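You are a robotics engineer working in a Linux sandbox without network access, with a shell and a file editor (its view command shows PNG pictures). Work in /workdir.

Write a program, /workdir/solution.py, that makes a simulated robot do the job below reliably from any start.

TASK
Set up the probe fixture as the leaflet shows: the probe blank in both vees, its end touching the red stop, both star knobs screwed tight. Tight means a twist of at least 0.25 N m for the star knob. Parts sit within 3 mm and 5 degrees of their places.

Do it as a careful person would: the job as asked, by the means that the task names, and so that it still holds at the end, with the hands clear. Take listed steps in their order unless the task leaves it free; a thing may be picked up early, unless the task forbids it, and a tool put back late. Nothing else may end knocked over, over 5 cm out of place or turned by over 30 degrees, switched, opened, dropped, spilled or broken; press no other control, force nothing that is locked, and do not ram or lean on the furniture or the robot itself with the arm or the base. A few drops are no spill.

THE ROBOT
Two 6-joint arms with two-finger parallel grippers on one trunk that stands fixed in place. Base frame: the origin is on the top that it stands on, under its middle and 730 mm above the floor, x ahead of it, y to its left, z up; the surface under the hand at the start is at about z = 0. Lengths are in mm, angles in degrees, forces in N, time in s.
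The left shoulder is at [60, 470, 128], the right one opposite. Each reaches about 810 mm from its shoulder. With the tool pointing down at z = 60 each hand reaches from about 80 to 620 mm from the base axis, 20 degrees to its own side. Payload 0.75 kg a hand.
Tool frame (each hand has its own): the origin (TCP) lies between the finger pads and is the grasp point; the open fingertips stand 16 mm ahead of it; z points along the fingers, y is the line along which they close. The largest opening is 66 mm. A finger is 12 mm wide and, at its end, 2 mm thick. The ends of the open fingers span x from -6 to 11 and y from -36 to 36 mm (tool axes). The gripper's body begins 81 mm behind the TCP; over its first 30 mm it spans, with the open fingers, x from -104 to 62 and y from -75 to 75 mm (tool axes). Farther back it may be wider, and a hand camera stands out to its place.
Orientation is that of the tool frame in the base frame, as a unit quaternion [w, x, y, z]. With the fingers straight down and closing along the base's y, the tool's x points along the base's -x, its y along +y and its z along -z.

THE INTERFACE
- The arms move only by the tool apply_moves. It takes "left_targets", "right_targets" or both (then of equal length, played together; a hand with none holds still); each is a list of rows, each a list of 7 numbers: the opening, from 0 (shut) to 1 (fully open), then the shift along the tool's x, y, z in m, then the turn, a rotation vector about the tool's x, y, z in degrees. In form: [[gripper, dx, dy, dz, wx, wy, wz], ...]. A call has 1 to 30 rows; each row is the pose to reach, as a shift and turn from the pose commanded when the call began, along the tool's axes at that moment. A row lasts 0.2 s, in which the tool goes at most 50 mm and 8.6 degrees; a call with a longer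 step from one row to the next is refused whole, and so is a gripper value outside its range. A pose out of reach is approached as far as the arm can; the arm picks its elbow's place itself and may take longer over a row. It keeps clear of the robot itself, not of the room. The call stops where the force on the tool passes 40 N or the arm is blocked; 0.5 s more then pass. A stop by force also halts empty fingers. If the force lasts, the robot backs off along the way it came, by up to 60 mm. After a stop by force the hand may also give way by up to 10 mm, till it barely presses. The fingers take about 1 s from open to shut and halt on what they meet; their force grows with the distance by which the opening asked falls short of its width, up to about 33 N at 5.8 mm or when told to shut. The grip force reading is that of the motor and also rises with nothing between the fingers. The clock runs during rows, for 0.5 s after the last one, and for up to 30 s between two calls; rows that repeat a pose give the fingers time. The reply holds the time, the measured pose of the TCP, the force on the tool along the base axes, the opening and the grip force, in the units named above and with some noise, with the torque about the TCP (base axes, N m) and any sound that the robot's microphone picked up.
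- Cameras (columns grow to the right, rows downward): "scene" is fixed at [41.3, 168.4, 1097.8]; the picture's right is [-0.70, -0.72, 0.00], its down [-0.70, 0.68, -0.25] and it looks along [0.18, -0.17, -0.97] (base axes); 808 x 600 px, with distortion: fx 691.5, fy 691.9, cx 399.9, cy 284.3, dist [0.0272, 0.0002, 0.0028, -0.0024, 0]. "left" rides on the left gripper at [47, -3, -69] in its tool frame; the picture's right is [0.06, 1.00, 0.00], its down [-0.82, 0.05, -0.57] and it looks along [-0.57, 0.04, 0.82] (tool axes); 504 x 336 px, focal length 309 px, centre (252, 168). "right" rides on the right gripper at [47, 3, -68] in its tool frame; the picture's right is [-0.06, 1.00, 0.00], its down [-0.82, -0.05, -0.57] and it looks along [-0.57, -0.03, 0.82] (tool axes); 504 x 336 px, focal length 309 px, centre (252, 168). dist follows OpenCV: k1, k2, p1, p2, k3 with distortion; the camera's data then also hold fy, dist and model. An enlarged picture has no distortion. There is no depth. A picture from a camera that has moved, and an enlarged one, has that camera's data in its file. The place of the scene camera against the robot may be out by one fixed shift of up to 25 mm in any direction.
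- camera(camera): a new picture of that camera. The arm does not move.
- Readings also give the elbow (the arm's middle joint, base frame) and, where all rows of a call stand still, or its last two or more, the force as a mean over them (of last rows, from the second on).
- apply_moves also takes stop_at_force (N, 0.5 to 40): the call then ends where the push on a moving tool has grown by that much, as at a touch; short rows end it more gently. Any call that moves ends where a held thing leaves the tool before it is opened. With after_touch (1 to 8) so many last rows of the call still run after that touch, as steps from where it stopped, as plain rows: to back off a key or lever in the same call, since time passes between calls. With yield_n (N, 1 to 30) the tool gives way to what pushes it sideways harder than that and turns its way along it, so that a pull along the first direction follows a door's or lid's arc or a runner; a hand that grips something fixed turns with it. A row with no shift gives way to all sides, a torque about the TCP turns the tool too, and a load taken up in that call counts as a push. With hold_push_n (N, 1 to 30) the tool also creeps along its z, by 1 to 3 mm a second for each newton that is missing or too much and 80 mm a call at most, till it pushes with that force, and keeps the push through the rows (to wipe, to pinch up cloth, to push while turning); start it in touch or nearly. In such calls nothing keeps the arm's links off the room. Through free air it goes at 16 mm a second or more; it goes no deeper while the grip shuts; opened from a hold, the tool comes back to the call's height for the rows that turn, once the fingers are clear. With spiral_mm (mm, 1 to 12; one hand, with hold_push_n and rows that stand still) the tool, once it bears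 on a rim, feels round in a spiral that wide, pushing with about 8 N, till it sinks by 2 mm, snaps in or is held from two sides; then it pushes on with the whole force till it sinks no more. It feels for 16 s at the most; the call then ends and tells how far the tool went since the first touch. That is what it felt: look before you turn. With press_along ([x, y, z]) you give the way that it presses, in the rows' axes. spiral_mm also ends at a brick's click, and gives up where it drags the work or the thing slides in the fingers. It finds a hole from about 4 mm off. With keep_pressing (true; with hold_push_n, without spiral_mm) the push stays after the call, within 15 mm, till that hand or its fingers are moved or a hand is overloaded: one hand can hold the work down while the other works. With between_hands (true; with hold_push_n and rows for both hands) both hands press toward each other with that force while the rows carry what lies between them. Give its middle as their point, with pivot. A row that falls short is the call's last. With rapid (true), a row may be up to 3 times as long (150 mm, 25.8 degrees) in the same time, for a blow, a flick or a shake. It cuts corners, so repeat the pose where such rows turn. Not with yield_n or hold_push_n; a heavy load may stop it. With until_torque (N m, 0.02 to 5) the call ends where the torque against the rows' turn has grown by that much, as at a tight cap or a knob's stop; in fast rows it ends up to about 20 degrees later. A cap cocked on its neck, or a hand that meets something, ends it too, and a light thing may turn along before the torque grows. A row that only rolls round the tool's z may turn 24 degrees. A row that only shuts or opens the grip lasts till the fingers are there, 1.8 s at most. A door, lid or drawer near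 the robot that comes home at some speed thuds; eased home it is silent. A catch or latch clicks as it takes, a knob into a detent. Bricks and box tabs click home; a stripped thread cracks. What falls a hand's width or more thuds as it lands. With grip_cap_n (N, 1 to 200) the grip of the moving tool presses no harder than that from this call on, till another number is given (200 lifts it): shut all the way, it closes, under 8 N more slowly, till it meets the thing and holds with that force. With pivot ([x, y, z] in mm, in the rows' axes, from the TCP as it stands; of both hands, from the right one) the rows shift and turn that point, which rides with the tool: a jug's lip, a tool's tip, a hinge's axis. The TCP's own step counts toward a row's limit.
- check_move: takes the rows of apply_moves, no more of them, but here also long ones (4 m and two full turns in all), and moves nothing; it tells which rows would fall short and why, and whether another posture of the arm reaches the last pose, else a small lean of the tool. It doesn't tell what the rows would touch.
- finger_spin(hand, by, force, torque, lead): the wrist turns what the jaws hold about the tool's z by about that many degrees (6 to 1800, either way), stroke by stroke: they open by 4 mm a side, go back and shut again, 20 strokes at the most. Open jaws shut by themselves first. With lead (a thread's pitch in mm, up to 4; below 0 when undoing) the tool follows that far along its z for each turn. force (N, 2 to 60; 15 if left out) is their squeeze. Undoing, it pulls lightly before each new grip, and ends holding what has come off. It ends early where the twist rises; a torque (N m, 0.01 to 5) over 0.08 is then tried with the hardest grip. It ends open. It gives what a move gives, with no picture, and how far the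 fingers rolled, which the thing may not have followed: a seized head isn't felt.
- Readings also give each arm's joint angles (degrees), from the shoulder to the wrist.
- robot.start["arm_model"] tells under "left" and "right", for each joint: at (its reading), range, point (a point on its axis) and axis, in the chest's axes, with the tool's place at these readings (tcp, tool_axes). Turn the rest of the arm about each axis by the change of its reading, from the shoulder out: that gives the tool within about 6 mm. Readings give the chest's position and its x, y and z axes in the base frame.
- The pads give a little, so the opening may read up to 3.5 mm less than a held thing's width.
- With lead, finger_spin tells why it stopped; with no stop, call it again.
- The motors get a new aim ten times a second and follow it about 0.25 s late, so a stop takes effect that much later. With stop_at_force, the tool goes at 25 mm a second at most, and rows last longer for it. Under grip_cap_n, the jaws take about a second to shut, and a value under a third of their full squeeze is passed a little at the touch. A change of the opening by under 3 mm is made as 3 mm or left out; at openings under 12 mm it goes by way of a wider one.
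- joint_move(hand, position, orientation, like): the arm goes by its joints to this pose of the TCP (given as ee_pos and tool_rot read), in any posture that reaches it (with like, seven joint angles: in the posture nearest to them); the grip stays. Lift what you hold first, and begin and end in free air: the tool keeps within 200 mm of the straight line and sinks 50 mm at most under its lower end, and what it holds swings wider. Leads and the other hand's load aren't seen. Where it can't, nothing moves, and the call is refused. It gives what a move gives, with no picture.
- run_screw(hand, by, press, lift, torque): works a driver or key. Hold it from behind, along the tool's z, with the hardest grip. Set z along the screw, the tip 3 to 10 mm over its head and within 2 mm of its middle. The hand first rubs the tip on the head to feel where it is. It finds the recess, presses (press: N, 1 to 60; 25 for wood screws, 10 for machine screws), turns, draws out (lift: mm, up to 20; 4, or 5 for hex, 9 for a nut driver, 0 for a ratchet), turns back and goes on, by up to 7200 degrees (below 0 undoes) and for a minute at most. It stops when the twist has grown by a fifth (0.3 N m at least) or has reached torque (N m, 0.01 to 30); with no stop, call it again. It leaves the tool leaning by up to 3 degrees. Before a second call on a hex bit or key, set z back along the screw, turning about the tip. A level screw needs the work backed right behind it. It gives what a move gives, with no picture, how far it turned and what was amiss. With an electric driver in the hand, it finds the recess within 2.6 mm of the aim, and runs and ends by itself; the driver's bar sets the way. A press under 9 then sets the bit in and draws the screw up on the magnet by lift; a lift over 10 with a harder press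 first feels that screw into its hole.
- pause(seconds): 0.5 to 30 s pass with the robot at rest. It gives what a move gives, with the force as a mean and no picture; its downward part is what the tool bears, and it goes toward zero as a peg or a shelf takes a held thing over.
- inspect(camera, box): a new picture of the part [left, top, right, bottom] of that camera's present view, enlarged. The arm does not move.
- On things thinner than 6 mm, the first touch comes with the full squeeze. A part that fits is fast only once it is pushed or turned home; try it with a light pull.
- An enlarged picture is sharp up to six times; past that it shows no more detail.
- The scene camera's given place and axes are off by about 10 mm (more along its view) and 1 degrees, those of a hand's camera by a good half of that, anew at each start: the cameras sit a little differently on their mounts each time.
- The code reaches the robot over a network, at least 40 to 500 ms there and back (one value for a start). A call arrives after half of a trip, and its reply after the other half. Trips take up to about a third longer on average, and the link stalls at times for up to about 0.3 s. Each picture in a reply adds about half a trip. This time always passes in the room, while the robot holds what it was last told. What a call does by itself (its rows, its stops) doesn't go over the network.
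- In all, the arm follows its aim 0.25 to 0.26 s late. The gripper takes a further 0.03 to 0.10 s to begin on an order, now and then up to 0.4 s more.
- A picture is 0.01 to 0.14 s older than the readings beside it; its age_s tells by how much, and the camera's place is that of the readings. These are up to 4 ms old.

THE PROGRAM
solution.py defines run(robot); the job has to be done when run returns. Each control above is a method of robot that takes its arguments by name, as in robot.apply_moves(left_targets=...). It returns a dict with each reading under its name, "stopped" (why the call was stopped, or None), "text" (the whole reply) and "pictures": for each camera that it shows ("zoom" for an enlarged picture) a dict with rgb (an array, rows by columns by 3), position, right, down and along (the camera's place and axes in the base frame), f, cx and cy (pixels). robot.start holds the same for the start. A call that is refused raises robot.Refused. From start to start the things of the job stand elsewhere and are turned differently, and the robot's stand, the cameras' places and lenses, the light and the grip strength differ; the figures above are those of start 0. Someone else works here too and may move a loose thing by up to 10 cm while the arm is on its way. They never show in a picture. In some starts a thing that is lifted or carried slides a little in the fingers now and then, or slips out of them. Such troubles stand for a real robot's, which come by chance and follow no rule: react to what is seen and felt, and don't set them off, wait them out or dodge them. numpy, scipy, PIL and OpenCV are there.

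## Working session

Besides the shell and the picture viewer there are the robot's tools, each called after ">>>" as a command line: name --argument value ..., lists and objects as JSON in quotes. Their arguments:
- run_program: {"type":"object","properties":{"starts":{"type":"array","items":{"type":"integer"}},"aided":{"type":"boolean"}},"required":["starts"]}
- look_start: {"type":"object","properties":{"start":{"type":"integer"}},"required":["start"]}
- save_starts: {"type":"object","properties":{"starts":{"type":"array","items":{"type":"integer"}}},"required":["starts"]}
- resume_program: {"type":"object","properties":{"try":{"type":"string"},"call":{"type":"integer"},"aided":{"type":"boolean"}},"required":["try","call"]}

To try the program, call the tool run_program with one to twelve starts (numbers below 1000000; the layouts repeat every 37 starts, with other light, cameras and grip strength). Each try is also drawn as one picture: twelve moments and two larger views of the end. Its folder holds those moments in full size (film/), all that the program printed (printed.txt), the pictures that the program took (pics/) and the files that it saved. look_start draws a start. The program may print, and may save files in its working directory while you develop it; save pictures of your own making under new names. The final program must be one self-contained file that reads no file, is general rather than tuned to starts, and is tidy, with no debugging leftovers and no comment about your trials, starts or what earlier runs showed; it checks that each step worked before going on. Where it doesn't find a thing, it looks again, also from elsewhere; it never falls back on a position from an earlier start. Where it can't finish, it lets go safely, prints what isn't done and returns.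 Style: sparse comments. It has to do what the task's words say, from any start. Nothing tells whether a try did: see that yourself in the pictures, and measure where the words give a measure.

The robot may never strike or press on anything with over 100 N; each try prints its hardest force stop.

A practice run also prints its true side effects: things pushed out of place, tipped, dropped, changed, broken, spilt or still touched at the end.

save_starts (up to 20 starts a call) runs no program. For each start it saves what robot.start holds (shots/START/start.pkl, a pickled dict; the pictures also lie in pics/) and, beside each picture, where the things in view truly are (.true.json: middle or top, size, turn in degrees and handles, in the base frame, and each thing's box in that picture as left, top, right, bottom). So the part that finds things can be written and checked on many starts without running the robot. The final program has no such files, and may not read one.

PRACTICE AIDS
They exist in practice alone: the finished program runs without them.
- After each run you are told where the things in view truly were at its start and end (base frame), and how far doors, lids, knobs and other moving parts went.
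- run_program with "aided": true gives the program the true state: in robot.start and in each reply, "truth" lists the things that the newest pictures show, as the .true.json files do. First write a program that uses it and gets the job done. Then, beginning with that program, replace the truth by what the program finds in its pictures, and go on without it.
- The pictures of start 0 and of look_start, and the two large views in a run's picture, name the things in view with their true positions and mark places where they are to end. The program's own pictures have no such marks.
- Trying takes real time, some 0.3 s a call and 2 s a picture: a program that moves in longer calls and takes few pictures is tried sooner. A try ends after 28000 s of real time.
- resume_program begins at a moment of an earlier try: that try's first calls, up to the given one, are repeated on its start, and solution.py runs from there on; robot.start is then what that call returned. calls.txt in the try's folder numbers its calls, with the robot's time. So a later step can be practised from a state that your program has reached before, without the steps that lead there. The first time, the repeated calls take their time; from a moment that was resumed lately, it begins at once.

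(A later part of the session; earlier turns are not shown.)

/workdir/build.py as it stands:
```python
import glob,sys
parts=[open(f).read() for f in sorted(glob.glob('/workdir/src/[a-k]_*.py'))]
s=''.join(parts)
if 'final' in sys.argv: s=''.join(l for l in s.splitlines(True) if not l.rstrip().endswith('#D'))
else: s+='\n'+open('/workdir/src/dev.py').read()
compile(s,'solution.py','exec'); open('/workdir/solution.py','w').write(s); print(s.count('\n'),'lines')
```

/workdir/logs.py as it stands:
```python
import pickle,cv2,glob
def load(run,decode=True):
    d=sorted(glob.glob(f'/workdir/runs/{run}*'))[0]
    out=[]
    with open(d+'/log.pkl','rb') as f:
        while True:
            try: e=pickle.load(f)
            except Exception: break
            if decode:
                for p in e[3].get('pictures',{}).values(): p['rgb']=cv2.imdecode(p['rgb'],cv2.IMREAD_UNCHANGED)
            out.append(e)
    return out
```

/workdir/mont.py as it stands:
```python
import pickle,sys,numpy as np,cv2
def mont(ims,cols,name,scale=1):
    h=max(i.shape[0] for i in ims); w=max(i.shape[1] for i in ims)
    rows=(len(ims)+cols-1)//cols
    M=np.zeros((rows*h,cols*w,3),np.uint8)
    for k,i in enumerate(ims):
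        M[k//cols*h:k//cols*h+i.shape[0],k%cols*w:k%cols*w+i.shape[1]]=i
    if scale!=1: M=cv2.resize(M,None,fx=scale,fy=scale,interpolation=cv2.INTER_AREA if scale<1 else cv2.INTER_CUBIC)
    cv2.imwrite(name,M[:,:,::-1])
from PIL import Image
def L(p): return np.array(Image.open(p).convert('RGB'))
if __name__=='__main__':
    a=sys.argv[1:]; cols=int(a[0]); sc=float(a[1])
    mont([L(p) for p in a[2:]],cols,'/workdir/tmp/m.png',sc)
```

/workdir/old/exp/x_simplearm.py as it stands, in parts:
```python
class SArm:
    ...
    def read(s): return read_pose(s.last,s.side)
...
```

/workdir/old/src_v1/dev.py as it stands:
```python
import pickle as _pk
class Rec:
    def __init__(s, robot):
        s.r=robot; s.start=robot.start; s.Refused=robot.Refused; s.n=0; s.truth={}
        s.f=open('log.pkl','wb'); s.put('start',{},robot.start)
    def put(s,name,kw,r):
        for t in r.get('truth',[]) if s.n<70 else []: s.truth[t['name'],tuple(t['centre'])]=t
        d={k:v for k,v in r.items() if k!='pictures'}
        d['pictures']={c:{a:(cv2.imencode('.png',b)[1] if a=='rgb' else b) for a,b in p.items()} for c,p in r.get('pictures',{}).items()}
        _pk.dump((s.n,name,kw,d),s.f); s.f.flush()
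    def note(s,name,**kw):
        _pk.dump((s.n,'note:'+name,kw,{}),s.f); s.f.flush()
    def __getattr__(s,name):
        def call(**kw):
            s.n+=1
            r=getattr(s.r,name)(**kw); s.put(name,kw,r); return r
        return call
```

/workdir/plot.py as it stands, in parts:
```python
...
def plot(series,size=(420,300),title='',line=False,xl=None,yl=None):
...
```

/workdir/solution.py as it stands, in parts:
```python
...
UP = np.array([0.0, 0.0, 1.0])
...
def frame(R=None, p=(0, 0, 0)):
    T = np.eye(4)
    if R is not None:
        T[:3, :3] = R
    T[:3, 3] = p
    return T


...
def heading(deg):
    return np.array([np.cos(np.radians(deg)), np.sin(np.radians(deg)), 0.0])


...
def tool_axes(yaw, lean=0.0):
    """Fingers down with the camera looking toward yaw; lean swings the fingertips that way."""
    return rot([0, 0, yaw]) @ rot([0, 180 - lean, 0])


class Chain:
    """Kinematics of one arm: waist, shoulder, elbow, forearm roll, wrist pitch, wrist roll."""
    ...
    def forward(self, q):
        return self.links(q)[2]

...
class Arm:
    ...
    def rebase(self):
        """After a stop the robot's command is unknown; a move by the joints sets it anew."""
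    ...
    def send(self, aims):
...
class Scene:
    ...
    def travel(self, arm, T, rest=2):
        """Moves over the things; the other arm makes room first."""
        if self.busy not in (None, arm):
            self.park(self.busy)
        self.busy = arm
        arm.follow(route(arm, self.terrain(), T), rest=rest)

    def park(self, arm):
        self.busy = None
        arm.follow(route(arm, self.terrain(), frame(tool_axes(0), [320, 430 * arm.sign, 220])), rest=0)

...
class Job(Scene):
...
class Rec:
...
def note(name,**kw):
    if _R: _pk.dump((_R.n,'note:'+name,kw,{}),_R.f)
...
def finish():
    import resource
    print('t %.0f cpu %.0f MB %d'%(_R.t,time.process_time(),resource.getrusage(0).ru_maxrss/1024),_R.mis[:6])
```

```bash
cd /workdir && cut -c1-300 runs/012_start18/log.txt | grep "MISHAP\|plan\|seated\|gap\|pushed\|SOUND" 
```

```text
100|194 plan dowel pin left cost 0.9 tilts 20 20  [334.34 -81.82   8.  ]
125|227   seated dowel pin [ 0.27 -0.01  0.14] tilt 0.1 [0.84 0.79 0.39 0.38 0.41 0.84]
129|235 plan dowel pin left cost 0.2 tilts 10 10  [305.02 -64.61   8.  ]
160|276   seated dowel pin [ 0.15 -0.12  0.02] tilt 0.2 [0.79 0.77 0.53 0.31 0.26 0.79]
164|286 plan dowel pin left cost 0.3 tilts 10 10  [384.99   4.39   8.  ]
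188|318   seated dowel pin [-0.11 -0.   -0.51] tilt 0.3 [0.79 0.57 0.46 0.38 0.37 0.79]
194|331 plan dowel pin left cost 0.1 tilts 0 0  [355.69  21.58   8.  ]
228|377   seated dowel pin [-0.1   0.14  0.42] tilt 0.1 [0.83 0.82 0.54 0.4  0.29 0.83]
232|384 plan vee block left cost 0.5 tilts 10 10  [319.7  -73.27  22.  ]
247|397 MISHAP the vee block cannot be put down as it is held
262|420 plan vee block left cost 0.7 tilts 10 10  [319.7  -73.27  22.  ]
287|456   seated vee block [ 0.36 -0.7  -0.07] tilt 0.4 [0.85 0.84 0.34 0.18 0.18 0.85]
291|464 plan vee block left cost 0.0 tilts 0 0  [370.34  12.96  22.  ]
302|480 MISHAP the left arm was stopped: stopped in row 8 (left hand): the held thing left the tool; the commanded pose is now the measured one
308|488 plan vee block left cost 0.0 tilts 0 0  [370.34  12.96  22.  ]
333|524   seated vee block [-0.24 -0.12  0.31] tilt 0.2 [0.92 0.92 0.82 0.26 0.18 0.92]
338|535 plan height setter right cost 0.0 tilts 0 0  [244.41 -92.85  10.  ]
390|607   seated height setter [-0.26 -0.18  0.49] tilt 0.0 [0.87 0.85 0.67 0.32 0.32 0.87]
394|614 plan end stop right cost 0.9 tilts 20 20  [400.86  64.93  10.  ]
420|647   seated end stop [0.14 0.34 0.07] tilt 0.2 [0.89 0.88 0.62 0.49 0.45 0.89]
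424|653 plan heel post right cost 0.0 tilts 0 0  [256.7  -36.33  10.  ]
451|690   seated heel post [ 0.11 -0.11  0.28] tilt 0.2 [0.89 0.87 0.54 0.44 0.42 0.89]
455|697 plan heel post right cost 0.3 tilts 10 10  [307.36  49.88  10.  ]
480|732   seated heel post [-0.06  0.08  0.15] tilt 0.2 [0.8  0.79 0.47 0.4  0.37 0.8 ]
491|755 plan probe blank left cost 0.6 tilts 15 15  [ 292.96 -118.76   43.3 ]
513|784   pushed -1.5351830164406755 [-0.61 -1.42  2.3 ] [4.2, -8.4, -0.1]
518|791   seated probe blank [ 0.02 -0.04  1.28] tilt 1.0 [0.44 0.55 0.44]
522|797 gap [[0.46 0.45 0.36 0.36 0.35 0.33]
527|808 plan strap clamp right cost 0.1 tilts 0 0  [286.88 -54.06  45.3 ]
553|844   seated strap clamp [0.09 0.52 0.01] tilt 0.4 [0.91 0.91 0.37 0.24 0.25 0.91]
557|850 plan strap clamp right cost 3.1 tilts 0 0 relay [181.  51.   0.]
568|872 MISHAP the right arm was stopped: stopped in row 8 (right hand): the held thing left the tool; the commanded pose is now the measured one
574|881 plan strap clamp right cost 3.1 tilts 0 0 relay [181.  51.   0.]
597|917 plan strap clamp left cost 0.0 tilts 0 0  [337.53  32.17  45.3 ]
598|917 MISHAP the strap clamp is out of reach that way
603|925 plan strap clamp left cost 0.3 tilts 0 0  [337.53  32.17  45.3 ]
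604|925 MISHAP the strap clamp is out of reach that way
609|933 plan strap clamp left cost 2.1 tilts 20 20  [337.53  32.17  45.3 ]
610|933 MISHAP the strap clamp is out of reach that way
615|941 plan strap clamp left cost 6.0 tilts 0 0  [337.53  32.17  45.3 ]
616|941 MISHAP the strap clamp is out of reach that way
621|949 plan strap clamp left cost 6.3 tilts 0 0  [337.53  32.17  45.3 ]
622|949 MISHAP the strap clamp is out of reach that way
627|957 plan strap clamp right cost 3.1 tilts 0 0 relay [181.  51.   0.]
650|993 plan strap clamp left cost 0.0 tilts 0 0  [337.53  32.17  45.3 ]
651|993 MISHAP the strap clamp is out of reach that way
656|1001 plan strap clamp left cost 0.3 tilts 0 0  [337.53  32.17  45.3 ]
657|1001 MISHAP the strap clamp is out of reach that way
662|1009 plan strap clamp left cost 1.1 tilts 20 20  [337.53  32.17  45.3 ]
663|1009 MISHAP the strap clamp is out of reach that way
668|1018 plan strap clamp left cost 1.3 tilts 20 20  [337.53  32.17  45.3 ]
669|1018 MISHAP the strap clamp is out of reach that way
```

```bash
cd /workdir && export OMP_NUM_THREADS=1 && python - <<'E'
from logs import load
import numpy as np
np.set_printoptions(suppress=True,linewidth=220,precision=2)
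for run,ns in (('012_start18',(598,604,610,246,247,302,568)),('012_start7',(458,494,747,789))):
    L=load(run,False)
    for n,name,kw,r in L:
        if n in ns and name in('check_move','apply_moves'):
            print(run,n,name); 
            if name=='check_move': print(np.array(list(kw.values())[0])); print(r['text'][:600])
            else: print(r['text'][-400:])
E
```

```text
012_start18 246 check_move
[[   0.     -0.1    -0.11   -0.02   -4.94   -1.85   66.97]
 [   0.     -0.14   -0.27   -0.02  -13.92   -3.16  132.84]
 [   0.     -0.1    -0.43   -0.     24.29   -0.93 -159.09]
 [   0.     -0.11   -0.43    0.03   24.28   -0.93 -159.05]]
left hand would fall short: row 3, 4 (row 3: joint 6 at its end (1 is at the shoulder); short by 21.0 mm and 35.0 degrees; another posture of the arm reaches the last pose)
012_start18 247 check_move
[[   0.     -0.1    -0.11   -0.02   -4.94   -1.85   66.97]
 [   0.     -0.14   -0.27   -0.02  -13.92   -3.16  132.84]
 [   0.     -0.1    -0.43   -0.     24.29   -0.93 -159.09]
 [   0.     -0.11   -0.43    0.03   24.28   -0.93 -159.05]]
left hand would fall short: row 3, 4 (row 3: joint 6 at its end (1 is at the shoulder); short by 21.0 mm and 35.0 degrees; another posture of the arm reaches the last pose)
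012_start18 598 check_move
[[ 1.   -0.03 -0.13  0.04 -0.18  1.24 -0.04]
 [ 1.    0.01 -0.27  0.1  -0.13  1.29 -0.03]
 [ 1.    0.13 -0.38  0.16 -0.16  1.29 -0.04]
 [ 1.    0.13 -0.38  0.2  -0.15  1.31 -0.  ]]
left hand would fall short: row 3, 4 (row 3: the arm would meet the other arm; short by 77.0 mm and 0.0 degrees; no clear posture reaches the last pose from here; it does with the tool turned by [-30.0, 1.0, 0.0] degrees about the base axes)
012_start18 604 check_move
[[  1.    -0.03  -0.13   0.04   0.66   1.21  60.  ]
 [  1.     0.02  -0.27   0.1    1.64   0.85 119.98]
 [  1.     0.13  -0.38   0.16   2.69   0.04 179.92]
 [  1.     0.14  -0.39   0.2    2.72   0.02 179.95]]
left hand would fall short: row 2, 3, 4 (row 2: the arm would meet the other arm; short by 31.0 mm and 12.0 degrees; no clear posture reaches the last pose from here; it does with the tool turned by [-22.0, -20.0, 0.0] degrees about the base axes)
012_start18 610 check_move
[[  1.    -0.03  -0.12   0.05  -6.32  -2.99  -2.2 ]
 [  1.     0.01  -0.26   0.1   -7.02 -11.25  -2.15]
 [  1.     0.13  -0.38   0.16  -0.87 -18.73  -0.09]
 [  1.     0.13  -0.38   0.2   -0.85 -18.71  -0.06]]
left hand would fall short: row 3, 4 (row 3: the arm would meet the other arm; short by 126.0 mm and 7.0 degrees; no clear posture reaches the last pose from here; it does with the tool turned by [-14.0, 1.0, -5.0] degrees about the base axes)
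012_start7 458 check_move
[[   1.     -0.      0.01    0.01    1.      7.1    67.72]
 [   1.     -0.01    0.01    0.01   12.68   11.03  134.2 ]
 [   1.     -0.01    0.      0.01  -27.24   -0.8  -156.27]
 [   1.     -0.01    0.      0.05  -26.96   -0.74 -156.66]]
right hand would fall short: row 3, 4 (row 3: joint 6 at its end (1 is at the shoulder); short by 1.0 mm and 88.0 degrees; another posture of the arm reaches the last pose)
012_start7 494 check_move
[[   1.     -0.01    0.      0.01   -1.62    4.34   95.62]
 [   1.     -0.01    0.      0.01   -6.9    -9.87 -169.06]
 [   1.     -0.02    0.01    0.02  -13.01   -0.86  -74.52]
 [   1.     -0.01    0.      0.05  -12.97   -0.85  -74.87]]
right hand would fall short: row 2, 3, 4 (row 2: joint 6 at its end (1 is at the shoulder); short by 3.0 mm and 137.0 degrees; another posture of the arm reaches the last pose)
012_start7 747 check_move
[[  1.    -0.07  -0.13   0.03   4.43  -1.83  30.33]
 [  1.    -0.08  -0.3    0.09   9.44  -5.71  59.54]
 [  1.     0.    -0.46   0.16  14.92 -10.22  87.9 ]
 [  1.     0.01  -0.46   0.2   14.88 -10.23  87.89]]
left hand would fall short: row 3, 4 (row 3: the arm would meet the other arm; short by 75.0 mm and 11.0 degrees; no clear posture reaches the last pose from here; it does with the tool turned by [-15.0, -1.0, 0.0] degrees about the base axes)
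012_start7 789 check_move
[[  1.    -0.06  -0.15   0.03   9.69   1.87  48.67]
 [  1.    -0.04  -0.32   0.08  21.05  -1.29  95.41]
 [  1.     0.07  -0.47   0.16  34.96  -9.02 139.63]
 [  1.     0.07  -0.47   0.2   34.83  -8.98 139.65]]
left hand would fall short: row 3, 4 (row 3: the arm would meet the other arm; short by 122.0 mm and 28.0 degrees; no clear posture reaches the last pose from here; it does with the tool turned by [-28.0, 5.0, 9.0] degrees about the base axes)
```

```bash
cd /workdir && export OMP_NUM_THREADS=1 && python - <<'E'
from logs import load
import numpy as np
np.set_printoptions(suppress=True,linewidth=220,precision=2)
L=load('012_start7',False)
for n,name,kw,r in L:
    if n in (866,867,868,869,883,884,944,945,946,947) and not name.startswith('note'):
        print(n,name,r['time_s'],{k[5:]:v for k,v in r.items() if k.startswith('left_') and 'elbow' not in k}, [l for l in r['text'].split('\n') if not l.startswith(('left_','right_','chest','time'))])
E
ls runs/012_start7 runs/012_start7/film; sed -n '860,872p' runs/012_start7/calls.txt | cut -c1-200
```

```text
866 apply_moves 1324.8 {'ee_pos': [221.8, 83.2, 96.3], 'tool_rot': [0.013, 0.54, 0.842, -0.017], 'ft_force': [-0.3, -0.4, 2.0], 'ft_torque': [0.1, 0.02, -0.02], 'width': 53.0, 'gripper_force': 0.1, 'joint angles': [66.9, 14.3, 0.0, 96.9, 0.9, 66.6, 1.2]} ["left joints allow a turn about the tool's z of: [170.0, -170.0]"]
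867 finger_spin 1391.9 {'ee_pos': [223.1, 81.4, 93.7], 'tool_rot': [0.016, 0.961, -0.277, 0.001], 'ft_force': [-1.0, 1.5, -1.3], 'mean force': [-0.94, 1.44, -2.27], 'ft_torque': [-0.06, 0.01, 0.03], 'width': 59.4, 'gripper_force': 0.2, 'joint angles': [66.7, 15.3, 0.0, 95.9, 1.1, 67.4, -145.9]} ['fingers rolled: 1050.0', 'strokes: 7']
868 finger_spin 1467.5 {'ee_pos': [221.3, 81.3, 71.8], 'tool_rot': [0.014, 0.856, 0.516, -0.014], 'ft_force': [-0.4, 1.1, 0.4], 'mean force': [-0.4, 0.34, 0.04], 'ft_torque': [0.0, -0.01, 0.01], 'width': 58.4, 'gripper_force': 0.1, 'joint angles': [66.8, 16.6, 0.0, 98.5, 1.4, 63.0, -51.7]} ['fingers rolled: 858.0', 'strokes: 7']
869 finger_spin 1480.8 {'ee_pos': [220.0, 78.8, 71.8], 'tool_rot': [0.018, 0.87, 0.492, -0.022], 'ft_force': [1.0, 0.4, -0.5], 'mean force': [0.3, -0.45, -0.04], 'ft_torque': [-0.02, 0.01, 0.0], 'width': 55.4, 'gripper_force': 0.0, 'joint angles': [66.7, 16.6, 0.0, 98.6, 2.5, 62.5, -55.5]} ['fingers rolled: 0.0', 'strokes: 2', 'stopped: the twist at the wrist rose to the torque asked for']
883 apply_moves 1501.3 {'ee_pos': [220.3, 83.0, 90.9], 'tool_rot': [0.019, 0.544, 0.839, -0.007], 'ft_force': [-0.6, -0.2, 1.6], 'ft_torque': [0.06, 0.04, 0.02], 'width': 53.0, 'gripper_force': 0.1, 'joint angles': [67.8, 14.6, 0.0, 97.5, -0.6, 65.8, 2.0]} ["left joints allow a turn about the tool's z of: [170.0, -170.0]"]
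884 finger_spin 1531.1 {'ee_pos': [220.4, 80.3, 91.4], 'tool_rot': [0.008, 0.906, 0.423, 0.003], 'ft_force': [-0.7, -0.2, 0.8], 'mean force': [0.16, -0.66, 0.31], 'ft_torque': [0.08, 0.0, -0.05], 'width': 59.0, 'gripper_force': 0.1, 'joint angles': [67.8, 15.8, 0.0, 95.5, -0.4, 67.8, -62.1]} ['fingers rolled: 264.0', 'strokes: 4', 'stopped: the twist at the wrist rose to the torque asked for']
944 apply_moves 1623.1 {'ee_pos': [319.9, 104.8, 95.9], 'tool_rot': [0.016, 0.431, 0.902, -0.009], 'ft_force': [0.6, -0.1, 1.8], 'ft_torque': [0.06, 0.04, 0.0], 'width': 53.0, 'gripper_force': 0.1, 'joint angles': [54.6, 19.5, 0.0, 88.9, 0.0, 69.5, 3.6]} ["left joints allow a turn about the tool's z of: [170.0, -170.0]"]
945 finger_spin 1689.8 {'ee_pos': [320.3, 103.2, 95.7], 'tool_rot': [0.008, 0.989, -0.15, 0.008], 'ft_force': [-0.3, -0.1, -0.7], 'mean force': [-0.5, 0.02, -0.02], 'ft_torque': [-0.07, -0.06, 0.04], 'width': 58.4, 'gripper_force': 0.1, 'joint angles': [54.6, 20.3, 0.0, 87.8, 0.0, 70.5, -142.7]} ['fingers rolled: 1050.0', 'strokes: 7']
946 finger_spin 1754.8 {'ee_pos': [319.3, 104.5, 93.0], 'tool_rot': [0.003, 0.978, -0.21, 0.005], 'ft_force': [-0.4, 1.2, -0.4], 'mean force': [-0.09, 0.6, -1.04], 'ft_torque': [-0.1, -0.04, 0.02], 'width': 58.4, 'gripper_force': 0.0, 'joint angles': [54.7, 20.7, 0.0, 87.8, -0.2, 70.9, -149.4]} ['fingers rolled: 910.0', 'strokes: 6']
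947 finger_spin 1792.2 {'ee_pos': [321.1, 102.3, 92.3], 'tool_rot': [0.005, 0.444, 0.896, -0.004], 'ft_force': [1.0, -1.9, 0.3], 'mean force': [0.56, -0.26, 0.31], 'ft_torque': [0.06, 0.04, 0.01], 'width': 58.6, 'gripper_force': 0.0, 'joint angles': [54.6, 21.1, 0.0, 87.2, 0.2, 71.0, 1.8]} ['fingers rolled: 226.0', 'strokes: 4', 'stopped: the twist at the wrist rose to the torque asked for']
runs/012_start7:
calls.txt
film
film.png
log.pkl
log.txt
pics
printed.txt
solution.py

runs/012_start7/film:
00_0s.png
01_43s.png
02_97s.png
03_157s.png
04_289s.png
05_403s.png
06_621s.png
07_854s.png
08_1052s.png
09_1232s.png
10_1546s.png
11_1807s.png
860 1318.9 s apply_moves
861 1319.0 s inspect
862 1320.5 s apply_moves
863 1321.9 s apply_moves
864 1322.0 s inspect
865 1323.6 s apply_moves
866 1324.8 s apply_moves
867 1391.9 s finger_spin
868 1467.5 s finger_spin
869 1480.8 s finger_spin
870 1481.8 s apply_moves
871 1482.7 s joint_move
872 1484.5 s apply_moves
```

```bash
cd /workdir && export OMP_NUM_THREADS=1 && cat plot.py && cat > an_move.py <<'E'
import sys
from logs import load
import numpy as np
np.set_printoptions(suppress=True,linewidth=220,precision=2)
run=sys.argv[1]; a,b=int(sys.argv[2]),int(sys.argv[3])
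L=load(run,False); last={}
for n,name,kw,r in L:
    if name=='joint_move' and a<=n<=b: print(n,'rebase')
    if name=='note:move':
        s=kw['side']; q0=last.get(s,kw['q']); last[s]=kw['q']
        if a<=n<=b: print(n,s[0],int(kw['free']),'dq',kw['target']-q0,'lag',kw['q']-kw['aim'],'err',kw['q']-kw['target'],'bias',kw['bias'][1:3],'%.1f'%kw['load'][0])
E
python an_move.py 012_start7 244 345
```

```text
import numpy as np,cv2
COL=[(200,0,0),(0,0,220),(0,150,0),(200,120,0),(150,0,150),(0,150,150),(0,0,0)]
def plot(series,size=(420,300),title='',line=False,xl=None,yl=None):
    W,H=size; im=np.full((H,W,3),255,np.uint8)
    xs=np.concatenate([np.asarray(s[0],float) for s in series]); ys=np.concatenate([np.asarray(s[1],float) for s in series])
    x0,x1=xl or (xs.min(),xs.max()+1e-6); y0,y1=yl or (ys.min(),ys.max()+1e-6)
    P=lambda x,y:(int(35+(x-x0)/(x1-x0)*(W-45)),int(H-20-(y-y0)/(y1-y0)*(H-40)))
    def ticks(a,b):
        s=10**np.floor(np.log10((b-a)/3)); s*=[1,2,5,10][int(np.searchsorted([1.5,3.5,7.5],(b-a)/4/s))]; return np.arange(np.ceil(a/s)*s,b,s)
    for t in ticks(x0,x1): cv2.line(im,P(t,y0),P(t,y1),(225,225,225)); cv2.putText(im,'%g'%round(t,4),(P(t,y0)[0]-8,H-5),0,.35,(0,0,0))
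    for t in ticks(y0,y1): cv2.line(im,P(x0,t),P(x1,t),(225,225,225)); cv2.putText(im,'%g'%round(t,4),(2,P(x0,t)[1]+3),0,.35,(0,0,0))
    for k,s in enumerate(series):
        pts=[P(x,y) for x,y in zip(s[0],s[1])]
        for i,p in enumerate(pts):
            cv2.circle(im,p,2,COL[k%7],-1)
            if line and i: cv2.line(im,pts[i-1],p,COL[k%7],1,16)
    cv2.putText(im,title,(40,13),0,.45,(0,0,0)); return im
245 l 2 dq [ -5.22  12.15 -13.48   6.03  14.37  80.91] lag [ 0.37  0.33  0.48 -0.18 -0.27  0.16] err [ 0.12 -0.03 -0.21  0.02 -0.07  0.19] bias [ 0.28 -0.16] 4.3
248 l 2 dq [  -4.86   -6.09   10.89    5.07  -13.7  -116.05] lag [ 0.18  1.76 -0.25 -0.17  0.26  0.54] err [-0.15 -0.07 -0.    0.02  0.09  0.2 ] bias [ 0.27 -0.22] 3.7
250 l 1 dq [ 0.13  1.93  1.54  0.   -3.49 -0.23] lag [-0.07  0.08  0.06  0.09  0.02 -0.15] err [-0.08 -0.25  0.31  0.13 -0.18 -0.56] bias [ 0.25 -0.22] 3.7
251 l 1 dq [ 0.01  1.5   0.57  0.   -1.96  0.56] lag [ 0.16  0.09 -0.03 -0.18  0.2  -0.1 ] err [ 0.04 -0.16  0.13 -0.14  0.05 -0.02] bias [ 0.18 -0.13] 3.8
253 l 0 dq [ 0.04  1.36  0.61  0.   -1.99  0.  ] lag [-0.08  0.13 -0.05  0.13  0.28  0.04] err [-0.07 -0.07  0.07  0.17  0.12 -0.03] bias [ 0.13 -0.09] 3.8
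254 l 0 dq [-0.03  0.76  0.32  0.   -1.19  0.  ] lag [ 0.13  0.32 -0.34 -0.04  0.37  0.05] err [ 0.01  0.12 -0.22  0.    0.21 -0.02] bias [ 0.13 -0.09] 3.9
256 l 1 dq [ 0.09 -6.15 -4.28 -0.18 10.33  0.21] lag [ 0.16  1.82  1.01 -0.17 -0.61  0.32] err [ 0.04  0.14  0.25 -0.13 -0.37  0.25] bias [ 0.13 -0.09] 3.6
259 l 2 dq [-38.34  34.45 -48.94   0.29  14.46 -16.78] lag [ 0.12  0.51  0.23 -0.07 -0.07  0.11] err [-0.    0.22  0.2  -0.03 -0.01  0.04] bias [0.21 0.06] 7.2
262 l 1 dq [ 0.01  0.35  0.82  0.   -1.61  0.  ] lag [ 0.1   0.64 -0.21  0.07  0.46  0.18] err [-0.02  0.27 -0.31  0.11  0.52  0.11] bias [0.29 0.13] 7.2
263 l 1 dq [-0.03  0.17  0.98  0.   -1.62  0.  ] lag [ 0.11  0.78 -0.14 -0.04  0.39  0.04] err [-0.    0.33 -0.15  0.    0.3  -0.03] bias [0.37 0.04] 7.2
264 l 1 dq [ 0.   -0.76 -0.51  0.    0.81  0.  ] lag [ 0.12  3.11  0.52 -0.01  0.24  0.07] err [ 0.    0.23 -0.32  0.04  0.46 -0.  ] bias [ 0.47 -0.01] 7.2
265 l 1 dq [-0.02  0.21  0.99  0.   -1.56  0.  ] lag [0.11 0.46 0.33 0.04 0.17 0.01] err [-0.01 -0.16  0.46  0.08 -0.16 -0.06] bias [ 0.54 -0.1 ] 7.2
266 l 1 dq [ 0.09 -0.28 -1.13 -0.27  1.26  0.  ] lag [ 0.01  2.75  1.04  0.09 -0.31  0.19] err [ 0.03 -0.15  0.15 -0.   -0.18  0.12] bias [0.49 0.04] 7.2
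267 l 1 dq [-0.02  0.59  0.51  0.   -0.92  0.  ] lag [0.13 0.72 0.18 0.07 0.47 0.09] err [-0.01  0.2   0.13  0.11  0.25  0.02] bias [0.44 0.08] 7.2
268 l 0 dq [-0.04  0.26  0.5   0.   -1.34  0.  ] lag [ 0.27  0.72 -0.14 -0.08  0.36  0.12] err [ 0.01  0.14 -0.24 -0.04  0.06  0.05] bias [0.5  0.12] 7.3
269 l 0 dq [ 0.01  0.35  0.83  0.   -1.14 -0.21] lag [ 0.16  0.59  0.03 -0.16  0.27  0.52] err [ 0.03  0.01 -0.06 -0.12 -0.02  0.29] bias [0.5  0.12] 7.3
270 l 0 dq [ 0.02  0.42  0.54  0.   -0.89 -0.29] lag [ 0.11  0.53 -0.15 -0.05  0.52  0.52] err [-0.03 -0.05 -0.24 -0.    0.22  0.29] bias [0.5  0.12] 7.3
272 l 1 dq [ 0.04 -2.88 -4.09 -0.08  6.82 -0.1 ] lag [0.18 2.7  0.37 0.03 0.12 0.08] err [ 0.05 -0.2  -0.6   0.08  0.23  0.01] bias [0.5  0.12] 7.2
274 l 2 dq [  4.13   6.21 -10.08  -8.06  11.13 107.18] lag [-0.07  0.27  0.08  0.32  0.12 -0.4 ] err [-0.2  -0.19  0.35  0.36 -0.32 -0.31] bias [ 0.38 -0.24] 7.6
276 l 0 dq [  43.39  -51.95   44.15    7.79    1.5  -137.41] lag [0.04 1.42 0.11 0.04 0.02 0.6 ] err [ 0.04 -0.27  0.25  0.23 -0.29  0.55] bias [ 0.31 -0.11] 2.9
277 r 2 dq [ 18.51  31.85  -8.52   3.36 -32.5  -27.56] lag [-0.14  0.04  0.78 -0.04  0.12  0.24] err [-0.09 -0.29 -0.03  0.26 -0.13 -0.22] bias [ 0.25 -0.03] 5.8
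279 r 2 dq [  8.29   6.39  -9.2  -14.85  11.71 104.46] lag [ 0.08  0.11 -0.06  0.1   0.09 -0.11] err [ 0.03 -0.14  0.01  0.04 -0.13 -0.19] bias [ 0.16 -0.04] 6.4
282 r 2 dq [ -6.45   2.83  -3.47  10.8    1.99 -44.41] lag [-0.01  0.14 -0.19  0.05  0.31  0.07] err [-0.07 -0.06 -0.12  0.12  0.13 -0.11] bias [ 0.12 -0.04] 6.6
284 r 1 dq [-0.    1.22  1.54  0.   -2.72 -0.58] lag [ 0.02  0.29 -0.31 -0.09  0.5   0.23] err [-0.04  0.1  -0.2  -0.02  0.29 -0.11] bias [ 0.1  -0.08] 6.7
285 r 1 dq [ 0.04  0.69  0.98  0.   -1.87  0.  ] lag [-0.11  0.23 -0.33 -0.01  0.57 -0.01] err [-0.04  0.01 -0.16  0.06  0.27 -0.16] bias [ 0.14 -0.14] 6.7
287 r 0 dq [-0.    0.74  0.8   0.   -1.67  0.88] lag [ 0.03  0.31 -0.27  0.02  0.25 -0.39] err [-0.01  0.09 -0.05  0.08 -0.13 -0.38] bias [ 0.14 -0.18] 6.7
288 r 0 dq [ 0.09  0.34  0.39 -0.26 -0.65  0.38] lag [-0.1   0.2   0.04 -0.18  0.09  0.21] err [-0.02 -0.02  0.25 -0.25 -0.29  0.22] bias [ 0.14 -0.18] 6.7
290 r 1 dq [ 0.09 -3.88 -4.    0.04  7.9  -0.  ] lag [ 0.04  2.69  0.61 -0.06 -0.13  0.07] err [-0.01  0.29 -0.06  0.01 -0.12 -0.08] bias [ 0.14 -0.18] 6.6
294 r 2 dq [  50.18   28.15  -47.88    1.13   19.52 -123.45] lag [-0.03  1.   -1.04 -0.08  0.95  0.17] err [-0.07  0.61 -0.79 -0.01  0.64  0.02] bias [ 0.31 -0.22] 8.8
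297 r 1 dq [ 0.08 -0.71  2.93  0.   -2.82  0.  ] lag [-0.13  3.03  0.33 -0.05 -0.13  0.11] err [-0.05 -0.28  0.87  0.01 -0.67 -0.04] bias [ 0.53 -0.51] 8.7
298 r 1 dq [ 0.04  0.41  0.22  0.   -0.55  0.  ] lag [-0.13  0.15  0.56 -0.07 -0.1  -0.13] err [-0.01 -0.38  0.83 -0.   -0.44 -0.28] bias [ 0.45 -0.25] 8.7
299 r 1 dq [ 0.01  0.25 -1.93  0.    1.66  0.35] lag [-0.01  0.77  0.05 -0.06  0.29 -0.13] err [-0.03  0.36 -0.81  0.    0.48 -0.11] bias [0.33 0.  ] 8.8
300 r 1 dq [ 0.02 -0.23  1.9   0.   -1.7   0.  ] lag [-0.    3.26 -0.34 -0.07  0.53  0.17] err [-0.02  0.04 -0.07 -0.01  0.17  0.09] bias [ 0.44 -0.24] 8.7
301 r 0 dq [ 0.02  0.14  1.07  0.   -1.36  0.  ] lag [-0.06  0.14  0.1  -0.17 -0.02  0.11] err [-0.07 -0.4   0.39 -0.11 -0.43  0.03] bias [ 0.45 -0.26] 8.7
302 r 0 dq [ 0.11  0.53 -0.07  0.    0.    0.  ] lag [-0.17  0.05  1.14 -0.18 -0.43  0.19] err [-0.05 -0.49  0.55 -0.12 -0.64  0.11] bias [ 0.45 -0.26] 8.7
303 r 0 dq [ 0.1   0.65  0.3   0.   -0.4   0.  ] lag [-0.22 -0.01  0.19 -0.07 -0.08 -0.12] err [-0.1  -0.54  0.48 -0.   -0.49 -0.2 ] bias [ 0.45 -0.26] 8.7
304 r 0 dq [ 0.   -0.1  -0.38  0.    0.48  0.  ] lag [-0.01  3.12  0.67 -0.06 -0.08  0.17] err [-0.02 -0.11  0.08  0.   -0.08  0.09] bias [ 0.45 -0.26] 8.7
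305 r 0 dq [ 0.12  0.68 -0.03  0.    0.   -2.54] lag [-0.17  0.34  0.   -0.16  0.28  0.09] err [-0.05 -0.2  -0.15 -0.09  0.07 -0.15] bias [ 0.45 -0.26] 8.7
307 r 1 dq [ 0.05 -0.58 -7.3  -0.    7.99 -0.06] lag [-0.01  2.82  1.27 -0.02 -0.73 -0.14] err [-0.02 -0.41  0.68  0.05 -0.74 -0.22] bias [ 0.45 -0.26] 8.7
309 r 2 dq [  2.32  -9.82  19.69  -6.66 -16.73 124.11] lag [ 0.03 -0.    0.9   0.04 -0.32  0.19] err [ 0.01 -0.29  0.78  0.11 -0.28  0.27] bias [0.21 0.15] 8.2
311 r 2 dq [-42.53  -7.34  11.07   9.95   0.94  89.96] lag [ 0.1   0.07  0.26 -0.26 -0.05 -0.21] err [ 0.09 -0.11 -0.13 -0.2   0.09 -0.45] bias [0.1  0.43] 7.6
313 r 2 dq [ 13.37  -6.34  16.17 -30.56 -13.67 -48.3 ] lag [-0.02  0.07  0.23  0.37 -0.01  0.04] err [-0.03 -0.08 -0.13  0.3   0.1  -0.04] bias [0.07 0.39] 7.0
316 r 2 dq [ -6.9   -0.48  -0.58  10.9   -6.53 -32.74] lag [ 0.25  2.49  1.01 -0.01  0.26  0.47] err [ 0.1   0.08 -0.19  0.02  0.35  0.08] bias [0.05 0.35] 7.0
318 r 1 dq [-0.33  0.8   2.04  0.   -3.57 -1.88] lag [-0.02  0.12 -0.01  0.35  0.31  0.12] err [-0.23 -0.03 -0.27  0.24  0.29 -0.29] bias [0.07 0.29] 7.0
319 r 1 dq [ 0.17  0.82  1.02 -0.43 -1.79  0.84] lag [-0.16  0.41 -0.22  0.17  0.37  0.2 ] err [-0.02  0.26 -0.4  -0.09  0.26  0.19] bias [0.06 0.21] 7.1
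321 r 0 dq [ 0.69  1.31 -0.39 -2.08  0.8   7.8 ] lag [-0.01  0.28  0.75 -0.11 -0.04  0.26] err [ 0.13  0.06 -0.19 -0.34  0.18  0.2 ] bias [0.14 0.09] 7.1
322 r 0 dq [-0.09  0.37  0.53  0.   -0.9   0.  ] lag [ 0.19  0.04  0.45 -0.05 -0.19  0.32] err [ 0.08 -0.19  0.39 -0.14 -0.37  0.1 ] bias [0.14 0.09] 7.1
324 r 1 dq [-0.02 -3.64 -4.01  1.91  7.5  -3.16] lag [-0.07  2.47  1.09  0.43 -0.6  -0.33] err [-0.06 -0.04  0.15  0.48 -0.38 -0.72] bias [0.14 0.09] 7.0
327 r 2 dq [ 13.3   27.55 -47.72  15.34  14.24 -47.84] lag [ 0.12  0.59  0.77 -0.21 -0.35  0.33] err [ 0.26  0.39 -0.26 -0.45  0.09  0.38] bias [0.12 0.18] 9.1
330 r 1 dq [-0.22 -0.63  2.64  0.28 -2.41 -0.29] lag [ 0.32  3.35 -0.25 -0.14  0.55  0.35] err [ 0.05  0.24 -0.31 -0.21  0.56  0.26] bias [0.26 0.09] 9.1
331 r 1 dq [-0.05 -0.15  1.47  0.2  -1.82 -0.24] lag [ 0.27  3.26 -0.6  -0.16  0.98  0.4 ] err [-0.02  0.08 -0.57 -0.17  0.82  0.23] bias [ 0.33 -0.01] 9.1
332 r 1 dq [ 0.09 -0.17 -0.6   0.    0.44 -0.26] lag [-0.06  2.8   1.35  0.02 -0.4   0.18] err [-0.08 -0.41  0.68 -0.08 -0.41 -0.06] bias [ 0.35 -0.18] 9.0
333 r 1 dq [ 0.02  0.5   0.49  0.25 -0.85  0.  ] lag [ 0.08  0.15  0.58 -0.26 -0.18  0.13] err [-0.05 -0.16  0.58 -0.22 -0.46  0.07] bias [0.23 0.03] 9.1
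334 r 1 dq [ 0.05  0.07 -1.74  0.23  1.71  0.  ] lag [-0.08  0.7   0.52  0.09  0.13 -0.16] err [-0.08  0.44 -0.53  0.19  0.39 -0.22] bias [0.18 0.2 ] 9.1
335 r 1 dq [ 0.08 -0.35  1.7  -0.2  -1.65  0.23] lag [-0.09  3.45 -0.61  0.4   0.9  -0.23] err [-0.06  0.29 -0.62  0.17  0.64 -0.13] bias [0.31 0.04] 9.1
336 r 0 dq [ 0.   -0.14  1.69  0.   -1.84  0.  ] lag [ 0.11  3.35 -0.92  0.04  1.03 -0.  ] err [ 0.03  0.1  -0.74 -0.1   0.58 -0.02] bias [ 0.4  -0.15] 9.1
337 r 1 dq [ 0.01 -0.18 -2.71  0.02  2.89 -0.06] lag [ 0.07  2.99  1.28  0.13 -0.37 -0.03] err [-0.02 -0.27  0.57 -0.02 -0.42 -0.05] bias [ 0.4  -0.15] 9.1
339 r 1 dq [ 0.02  0.09  0.69  0.   -0.63  0.23] lag [ 0.03  0.2   0.67 -0.02  0.04  0.05] err [-0.05 -0.2   0.67 -0.17 -0.29  0.18] bias [0.32 0.03] 9.0
340 r 1 dq [ 0.1   0.29  0.49  0.   -0.97  0.  ] lag [-0.18 -0.11  1.19  0.25 -0.45 -0.18] err [-0.14 -0.45  0.99  0.11 -0.69 -0.26] bias [0.26 0.23] 9.0
341 r 1 dq [ 0.11  0.36 -2.15  0.    1.95  0.  ] lag [-0.12  0.36  1.23 -0.1  -0.54  0.06] err [-0.04  0.16 -0.12 -0.24 -0.18 -0.01] bias [0.12 0.5 ] 9.1
342 r 1 dq [ 0.03 -0.07  1.28  0.24 -1.08  0.  ] lag [ 0.    2.6   1.24 -0.23 -0.43  0.21] err [-0.03 -0.42  0.81 -0.24 -0.41  0.13] bias [0.17 0.46] 9.0
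343 r 1 dq [ 0.03  0.33 -1.97  0.25  1.67  0.  ] lag [-0.03  0.2   1.55  0.06 -0.57 -0.01] err [-0.07  0.08 -0.    0.13 -0.03 -0.09] bias [0.04 0.71] 9.1
344 r 1 dq [ 0.02  0.01  1.16  0.   -1.23  0.  ] lag [ 0.05  1.38  0.46 -0.26  0.18  0.21] err [ 0.02 -0.16 -0.21 -0.37  0.33  0.13] bias [0.07 0.7 ] 9.1
345 r 0 dq [ 0.03  0.3   1.27  0.22 -1.54  0.  ] lag [ 0.02  0.67 -0.5  -0.16  0.86 -0.07] err [-0.01  0.52 -1.11 -0.13  0.91 -0.14] bias [0.07 0.64] 9.1
```

```bash
cd /workdir && export OMP_NUM_THREADS=1 && cat > an_move2.py <<'E'
import sys
from logs import load
from plot import plot
from mont import mont
exec(open('solution.py').read())
ims=[]
for run in ('012_start7','012_start18'):
    L=load(run,False); start=L[0][3]
    for s in ('left','right'):
        ch=Chain(start['arm_model'][s],np.array(start['chest position']))
        R=[];N=[];Q=[];W=[];LD=[]
        for n,name,kw,r in L:
            if name=='note:move' and kw['side']==s and kw['free']:
                load_=kw['load'][0]; band=np.array([0.13,0.3+0.12*max(load_,0),0.44,0.14,0.2,0.16])
                pred=kw['aim']+[0,band[1]+.08,.41,0,.05,0]-kw['way']*band
                d=ch.forward(kw['q'])[:3,3]-ch.forward(pred)[:3,3]
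                out=heading(kw['q'][0]); R.append([d@out,d@np.cross(UP,out),d[2]]); N.append(n); Q.append(kw['q']-kw['aim']); W.append(kw['way']); LD.append(kw['load'])
        R=np.array(R);Q=np.array(Q);W=np.array(W);LD=np.array(LD)
        k=np.arange(len(R))
        ims.append(plot([(k,R[:,j]) for j in range(3)],(640,240),run+s+' radial/side/z',yl=(-5,5)))
        ims.append(plot([(LD[W[:,1]==w,0],Q[W[:,1]==w,1]) for w in (-1,1)],(320,240),'shoulder lag v load'))
        ims.append(plot([(LD[W[:,2]==w,1],Q[W[:,2]==w,2]) for w in (-1,1)],(320,240),'elbow lag v load'))
        C=R-R.mean(0)
        print(run,s,len(R),'mean',R.mean(0),'sd',R.std(0),'ac1',(C[1:]*C[:-1]).mean(0)/C.var(0),'ac2',(C[2:]*C[:-2]).mean(0)/C.var(0),'ac5',(C[5:]*C[:-5]).mean(0)/C.var(0))
mont([np.hstack(ims[3*i:3*i+3]) for i in range(4)],1,'tmp/m.png')
E
python an_move2.py
```

```text
012_start7 left 122 mean [ 0.41  0.41 -0.77] sd [0.95 0.68 1.65] ac1 [0.23 0.28 0.47] ac2 [0.06 0.08 0.46] ac5 [-0.15 -0.15 -0.08]
012_start7 right 261 mean [ 0.2  -0.15 -1.73] sd [0.91 0.74 2.12] ac1 [0.39 0.32 0.58] ac2 [0.29 0.31 0.49] ac5 [0.17 0.17 0.15]
012_start18 left 131 mean [ 0.06  0.43 -1.12] sd [0.83 0.58 2.45] ac1 [0.48 0.31 0.45] ac2 [0.25 0.24 0.35] ac5 [-0.26  0.19 -0.23]
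012_start18 right 138 mean [-0.1  -0.26 -1.63] sd [0.95 0.5  1.55] ac1 [0.52 0.11 0.44] ac2 [0.37 0.33 0.31] ac5 [-0.03 -0.22 -0.08]
```

View /workdir/tmp/m.png

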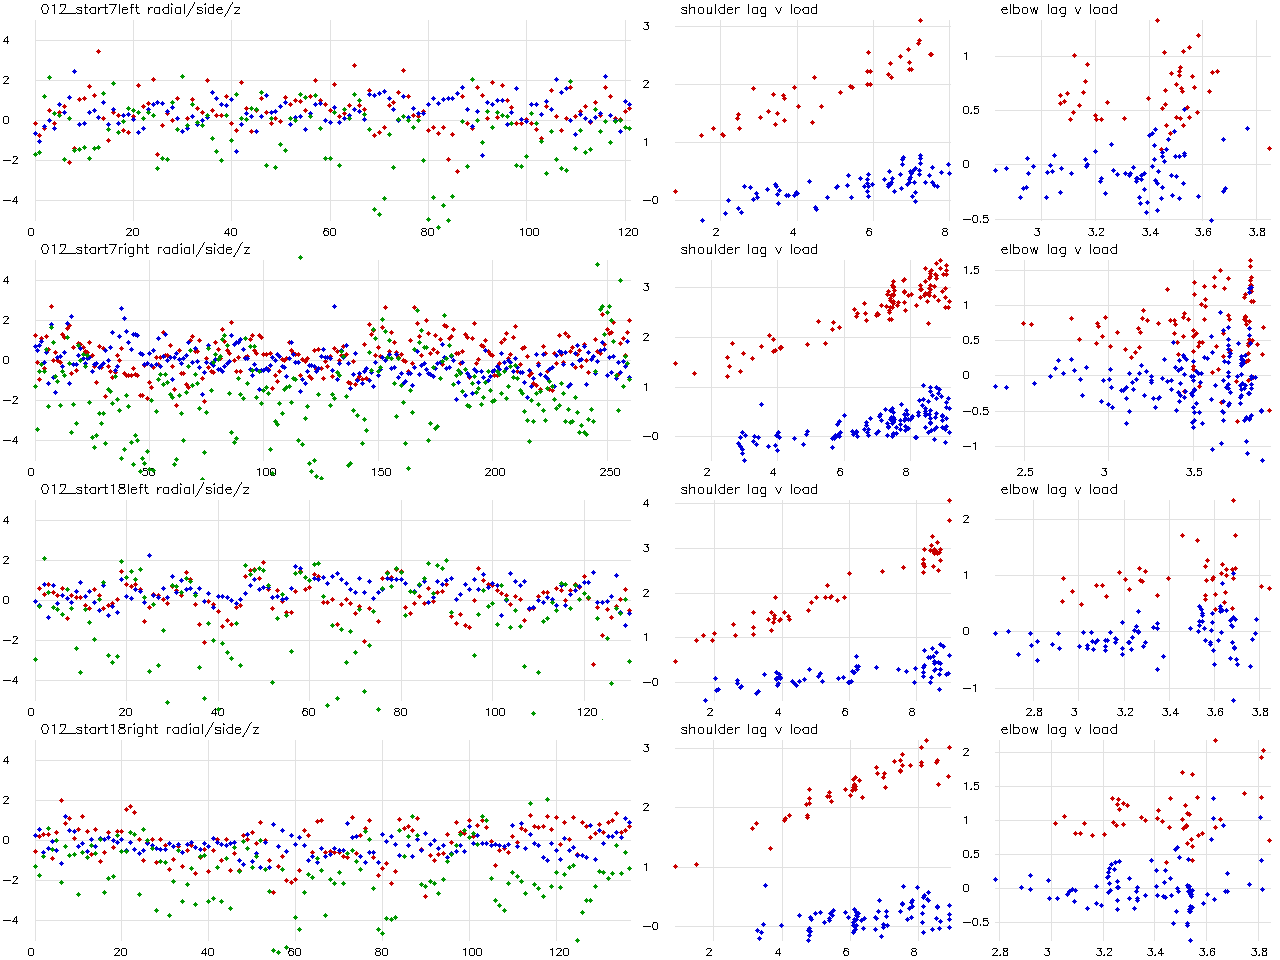

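```bash
cd /workdir && cat > old/exp/x_exp6.py <<'E'

def run(robot):
    robot = Rec(robot)
    job = Job(robot)
    for arm in job.arms[::-1]:
        arm.rebase(); job.park(arm)
    arm = job.arms[0]
    for step, reps, zero in ((0.03,1,0),(0.12,1,0),(0.12,4,0),(0.5,1,1),(0.5,4,1),(1.2,1,1)):
        job.travel(arm, frame(tool_axes(-40), [300, 250, 300]))
        arm.send([arm.aim + 3])
        out=[]
        for k in range(20 if step<1 else 12):
            arm.send([arm.aim + step] * reps)
            a=arm.q-arm.aim
            if zero: arm.send([arm.aim])
            out.append(np.r_[a,arm.q-arm.aim-a])
        note('exp',step=step,reps=reps,out=np.array(out))
    finish()
E
python build.py && cat old/exp/x_exp6.py >> solution.py
```

```text
1956 lines
```

>>> run_program --starts '[7]' --aided true

```text
start 7: the program crashed; ended at 7 s after 6 calls; force stops 0; side effects: none; picture: runs/013_start7/film.png
truly, at the start (base frame, mm): tooling plate middle [277.0, 80.0, 37.0], turned 12.0 degrees; dowel pin middle [276.0, 393.0, 24.0], turned -7.0 degrees; dowel pin middle [267.0, 441.0, 24.0], turned 171.0 degrees; dowel pin middle [284.0, 306.0, 24.0], turned 45.0 degrees; dowel pin middle [249.0, 233.0, 24.0], turned 119.0 degrees; dowelled vee block middle [308.0, 466.0, 20.0], turned 18.0 degrees; heel post middle [387.0, -150.0, 31.0], turned -58.0 degrees; strap clamp middle [271.0, -141.0, 15.0], turned -127.0 degrees; thick washer middle [237.0, -315.0, 19.0], turned -90.0 degrees; dowelled vee block middle [336.0, 381.0, 20.0], turned 34.0 degrees; heel post middle [444.0, -293.0, 31.0], turned 159.0 degrees; strap clamp middle [286.0, -220.0, 15.0], turned -90.0 degrees; thick washer middle [237.0, -355.0, 19.0], turned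 -90.0 degrees; end stop middle [452.0, -135.0, 22.0], turned -26.0 degrees; height setter middle [452.0, -253.0, 17.0], turned 45.0 degrees; probe blank middle [389.0, 352.0, 31.0], turned -90.0 degrees
truly, at the end (base frame, mm): tooling plate middle [277.0, 80.0, 37.0], turned 12.0 degrees; dowel pin middle [276.0, 393.0, 24.0], turned -7.0 degrees; dowel pin middle [267.0, 441.0, 24.0], turned 171.0 degrees; dowel pin middle [284.0, 306.0, 24.0], turned 45.0 degrees; dowel pin middle [249.0, 233.0, 24.0], turned 119.0 degrees; heel post middle [387.0, -150.0, 31.0], turned -58.0 degrees; strap clamp middle [271.0, -141.0, 15.0], turned -127.0 degrees; thick washer middle [237.0, -315.0, 19.0], turned -90.0 degrees; dowelled vee block middle [336.0, 381.0, 20.0], turned 34.0 degrees; heel post middle [444.0, -293.0, 31.0], turned 159.0 degrees; strap clamp middle [286.0, -220.0, 15.0], turned -90.0 degrees; thick washer middle [237.0, -355.0, 19.0], turned -90.0 degrees; end stop middle [452.0, -135.0, 22.0], turned -26.0 degrees; height setter middle [452.0, -253.0, 17.0], turned 45.0 degrees; probe blank middle [389.0, 352.0, 31.0], turned -90.0 degrees; star knob middle [330.0, -285.0, 22.0], turned -90.0 degrees
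Traceback (most recent call last):
  File "solution.py", line 1966, in run
    arm.send([arm.aim + 3])
    ~~~~~~~~^^^^^^^^^^^^^^^
  File "solution.py", line 1138, in send
    self.take(self.robot.apply_moves(**self.rows(np.array([self.chain.forward(q) for q in some]))))
              ~~~~~~~~~~~~~~~~~~~~~~^^^^^^^^^^^^^^^^^^^^^^^^^^^^^^^^^^^^^^^^^^^^^^^^^^^^^^^^^^^^^^
  File "solution.py", line 1939, in call
    r=getattr(s.r,name)(**kw); s.put(name,kw,r); return r
Refused: row 1 steps farther than a row can; nothing moved
```

```bash
cd /workdir && export OMP_NUM_THREADS=1 && python - <<'E'
from logs import load
from plot import plot
from mont import mont
import numpy as np
np.set_printoptions(suppress=True,linewidth=220,precision=2)
ims=[]
for n,name,kw,r in load('013',False):
    if name=='note:exp':
        o=kw['out']; k=np.arange(len(o))
        print(kw['step'],kw['reps'],'mean',o.mean(0),'sd',o.std(0))
        ims.append(plot([(k,o[:,j]) for j in (0,1,2,4)],(420,300),'step %g reps %d'%(kw['step'],kw['reps']),True,yl=(-.8,.8)))
        if kw['step']==.5 and kw['reps']==1: print(o[:10])
mont(ims,3,'tmp/m.png')
E
```

```text
Traceback (most recent call last):
  File "<stdin>", line 13, in <module>
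  File "/workdir/mont.py", line 3, in mont
    h=max(i.shape[0] for i in ims); w=max(i.shape[1] for i in ims)
ValueError: max() iterable argument is empty
```

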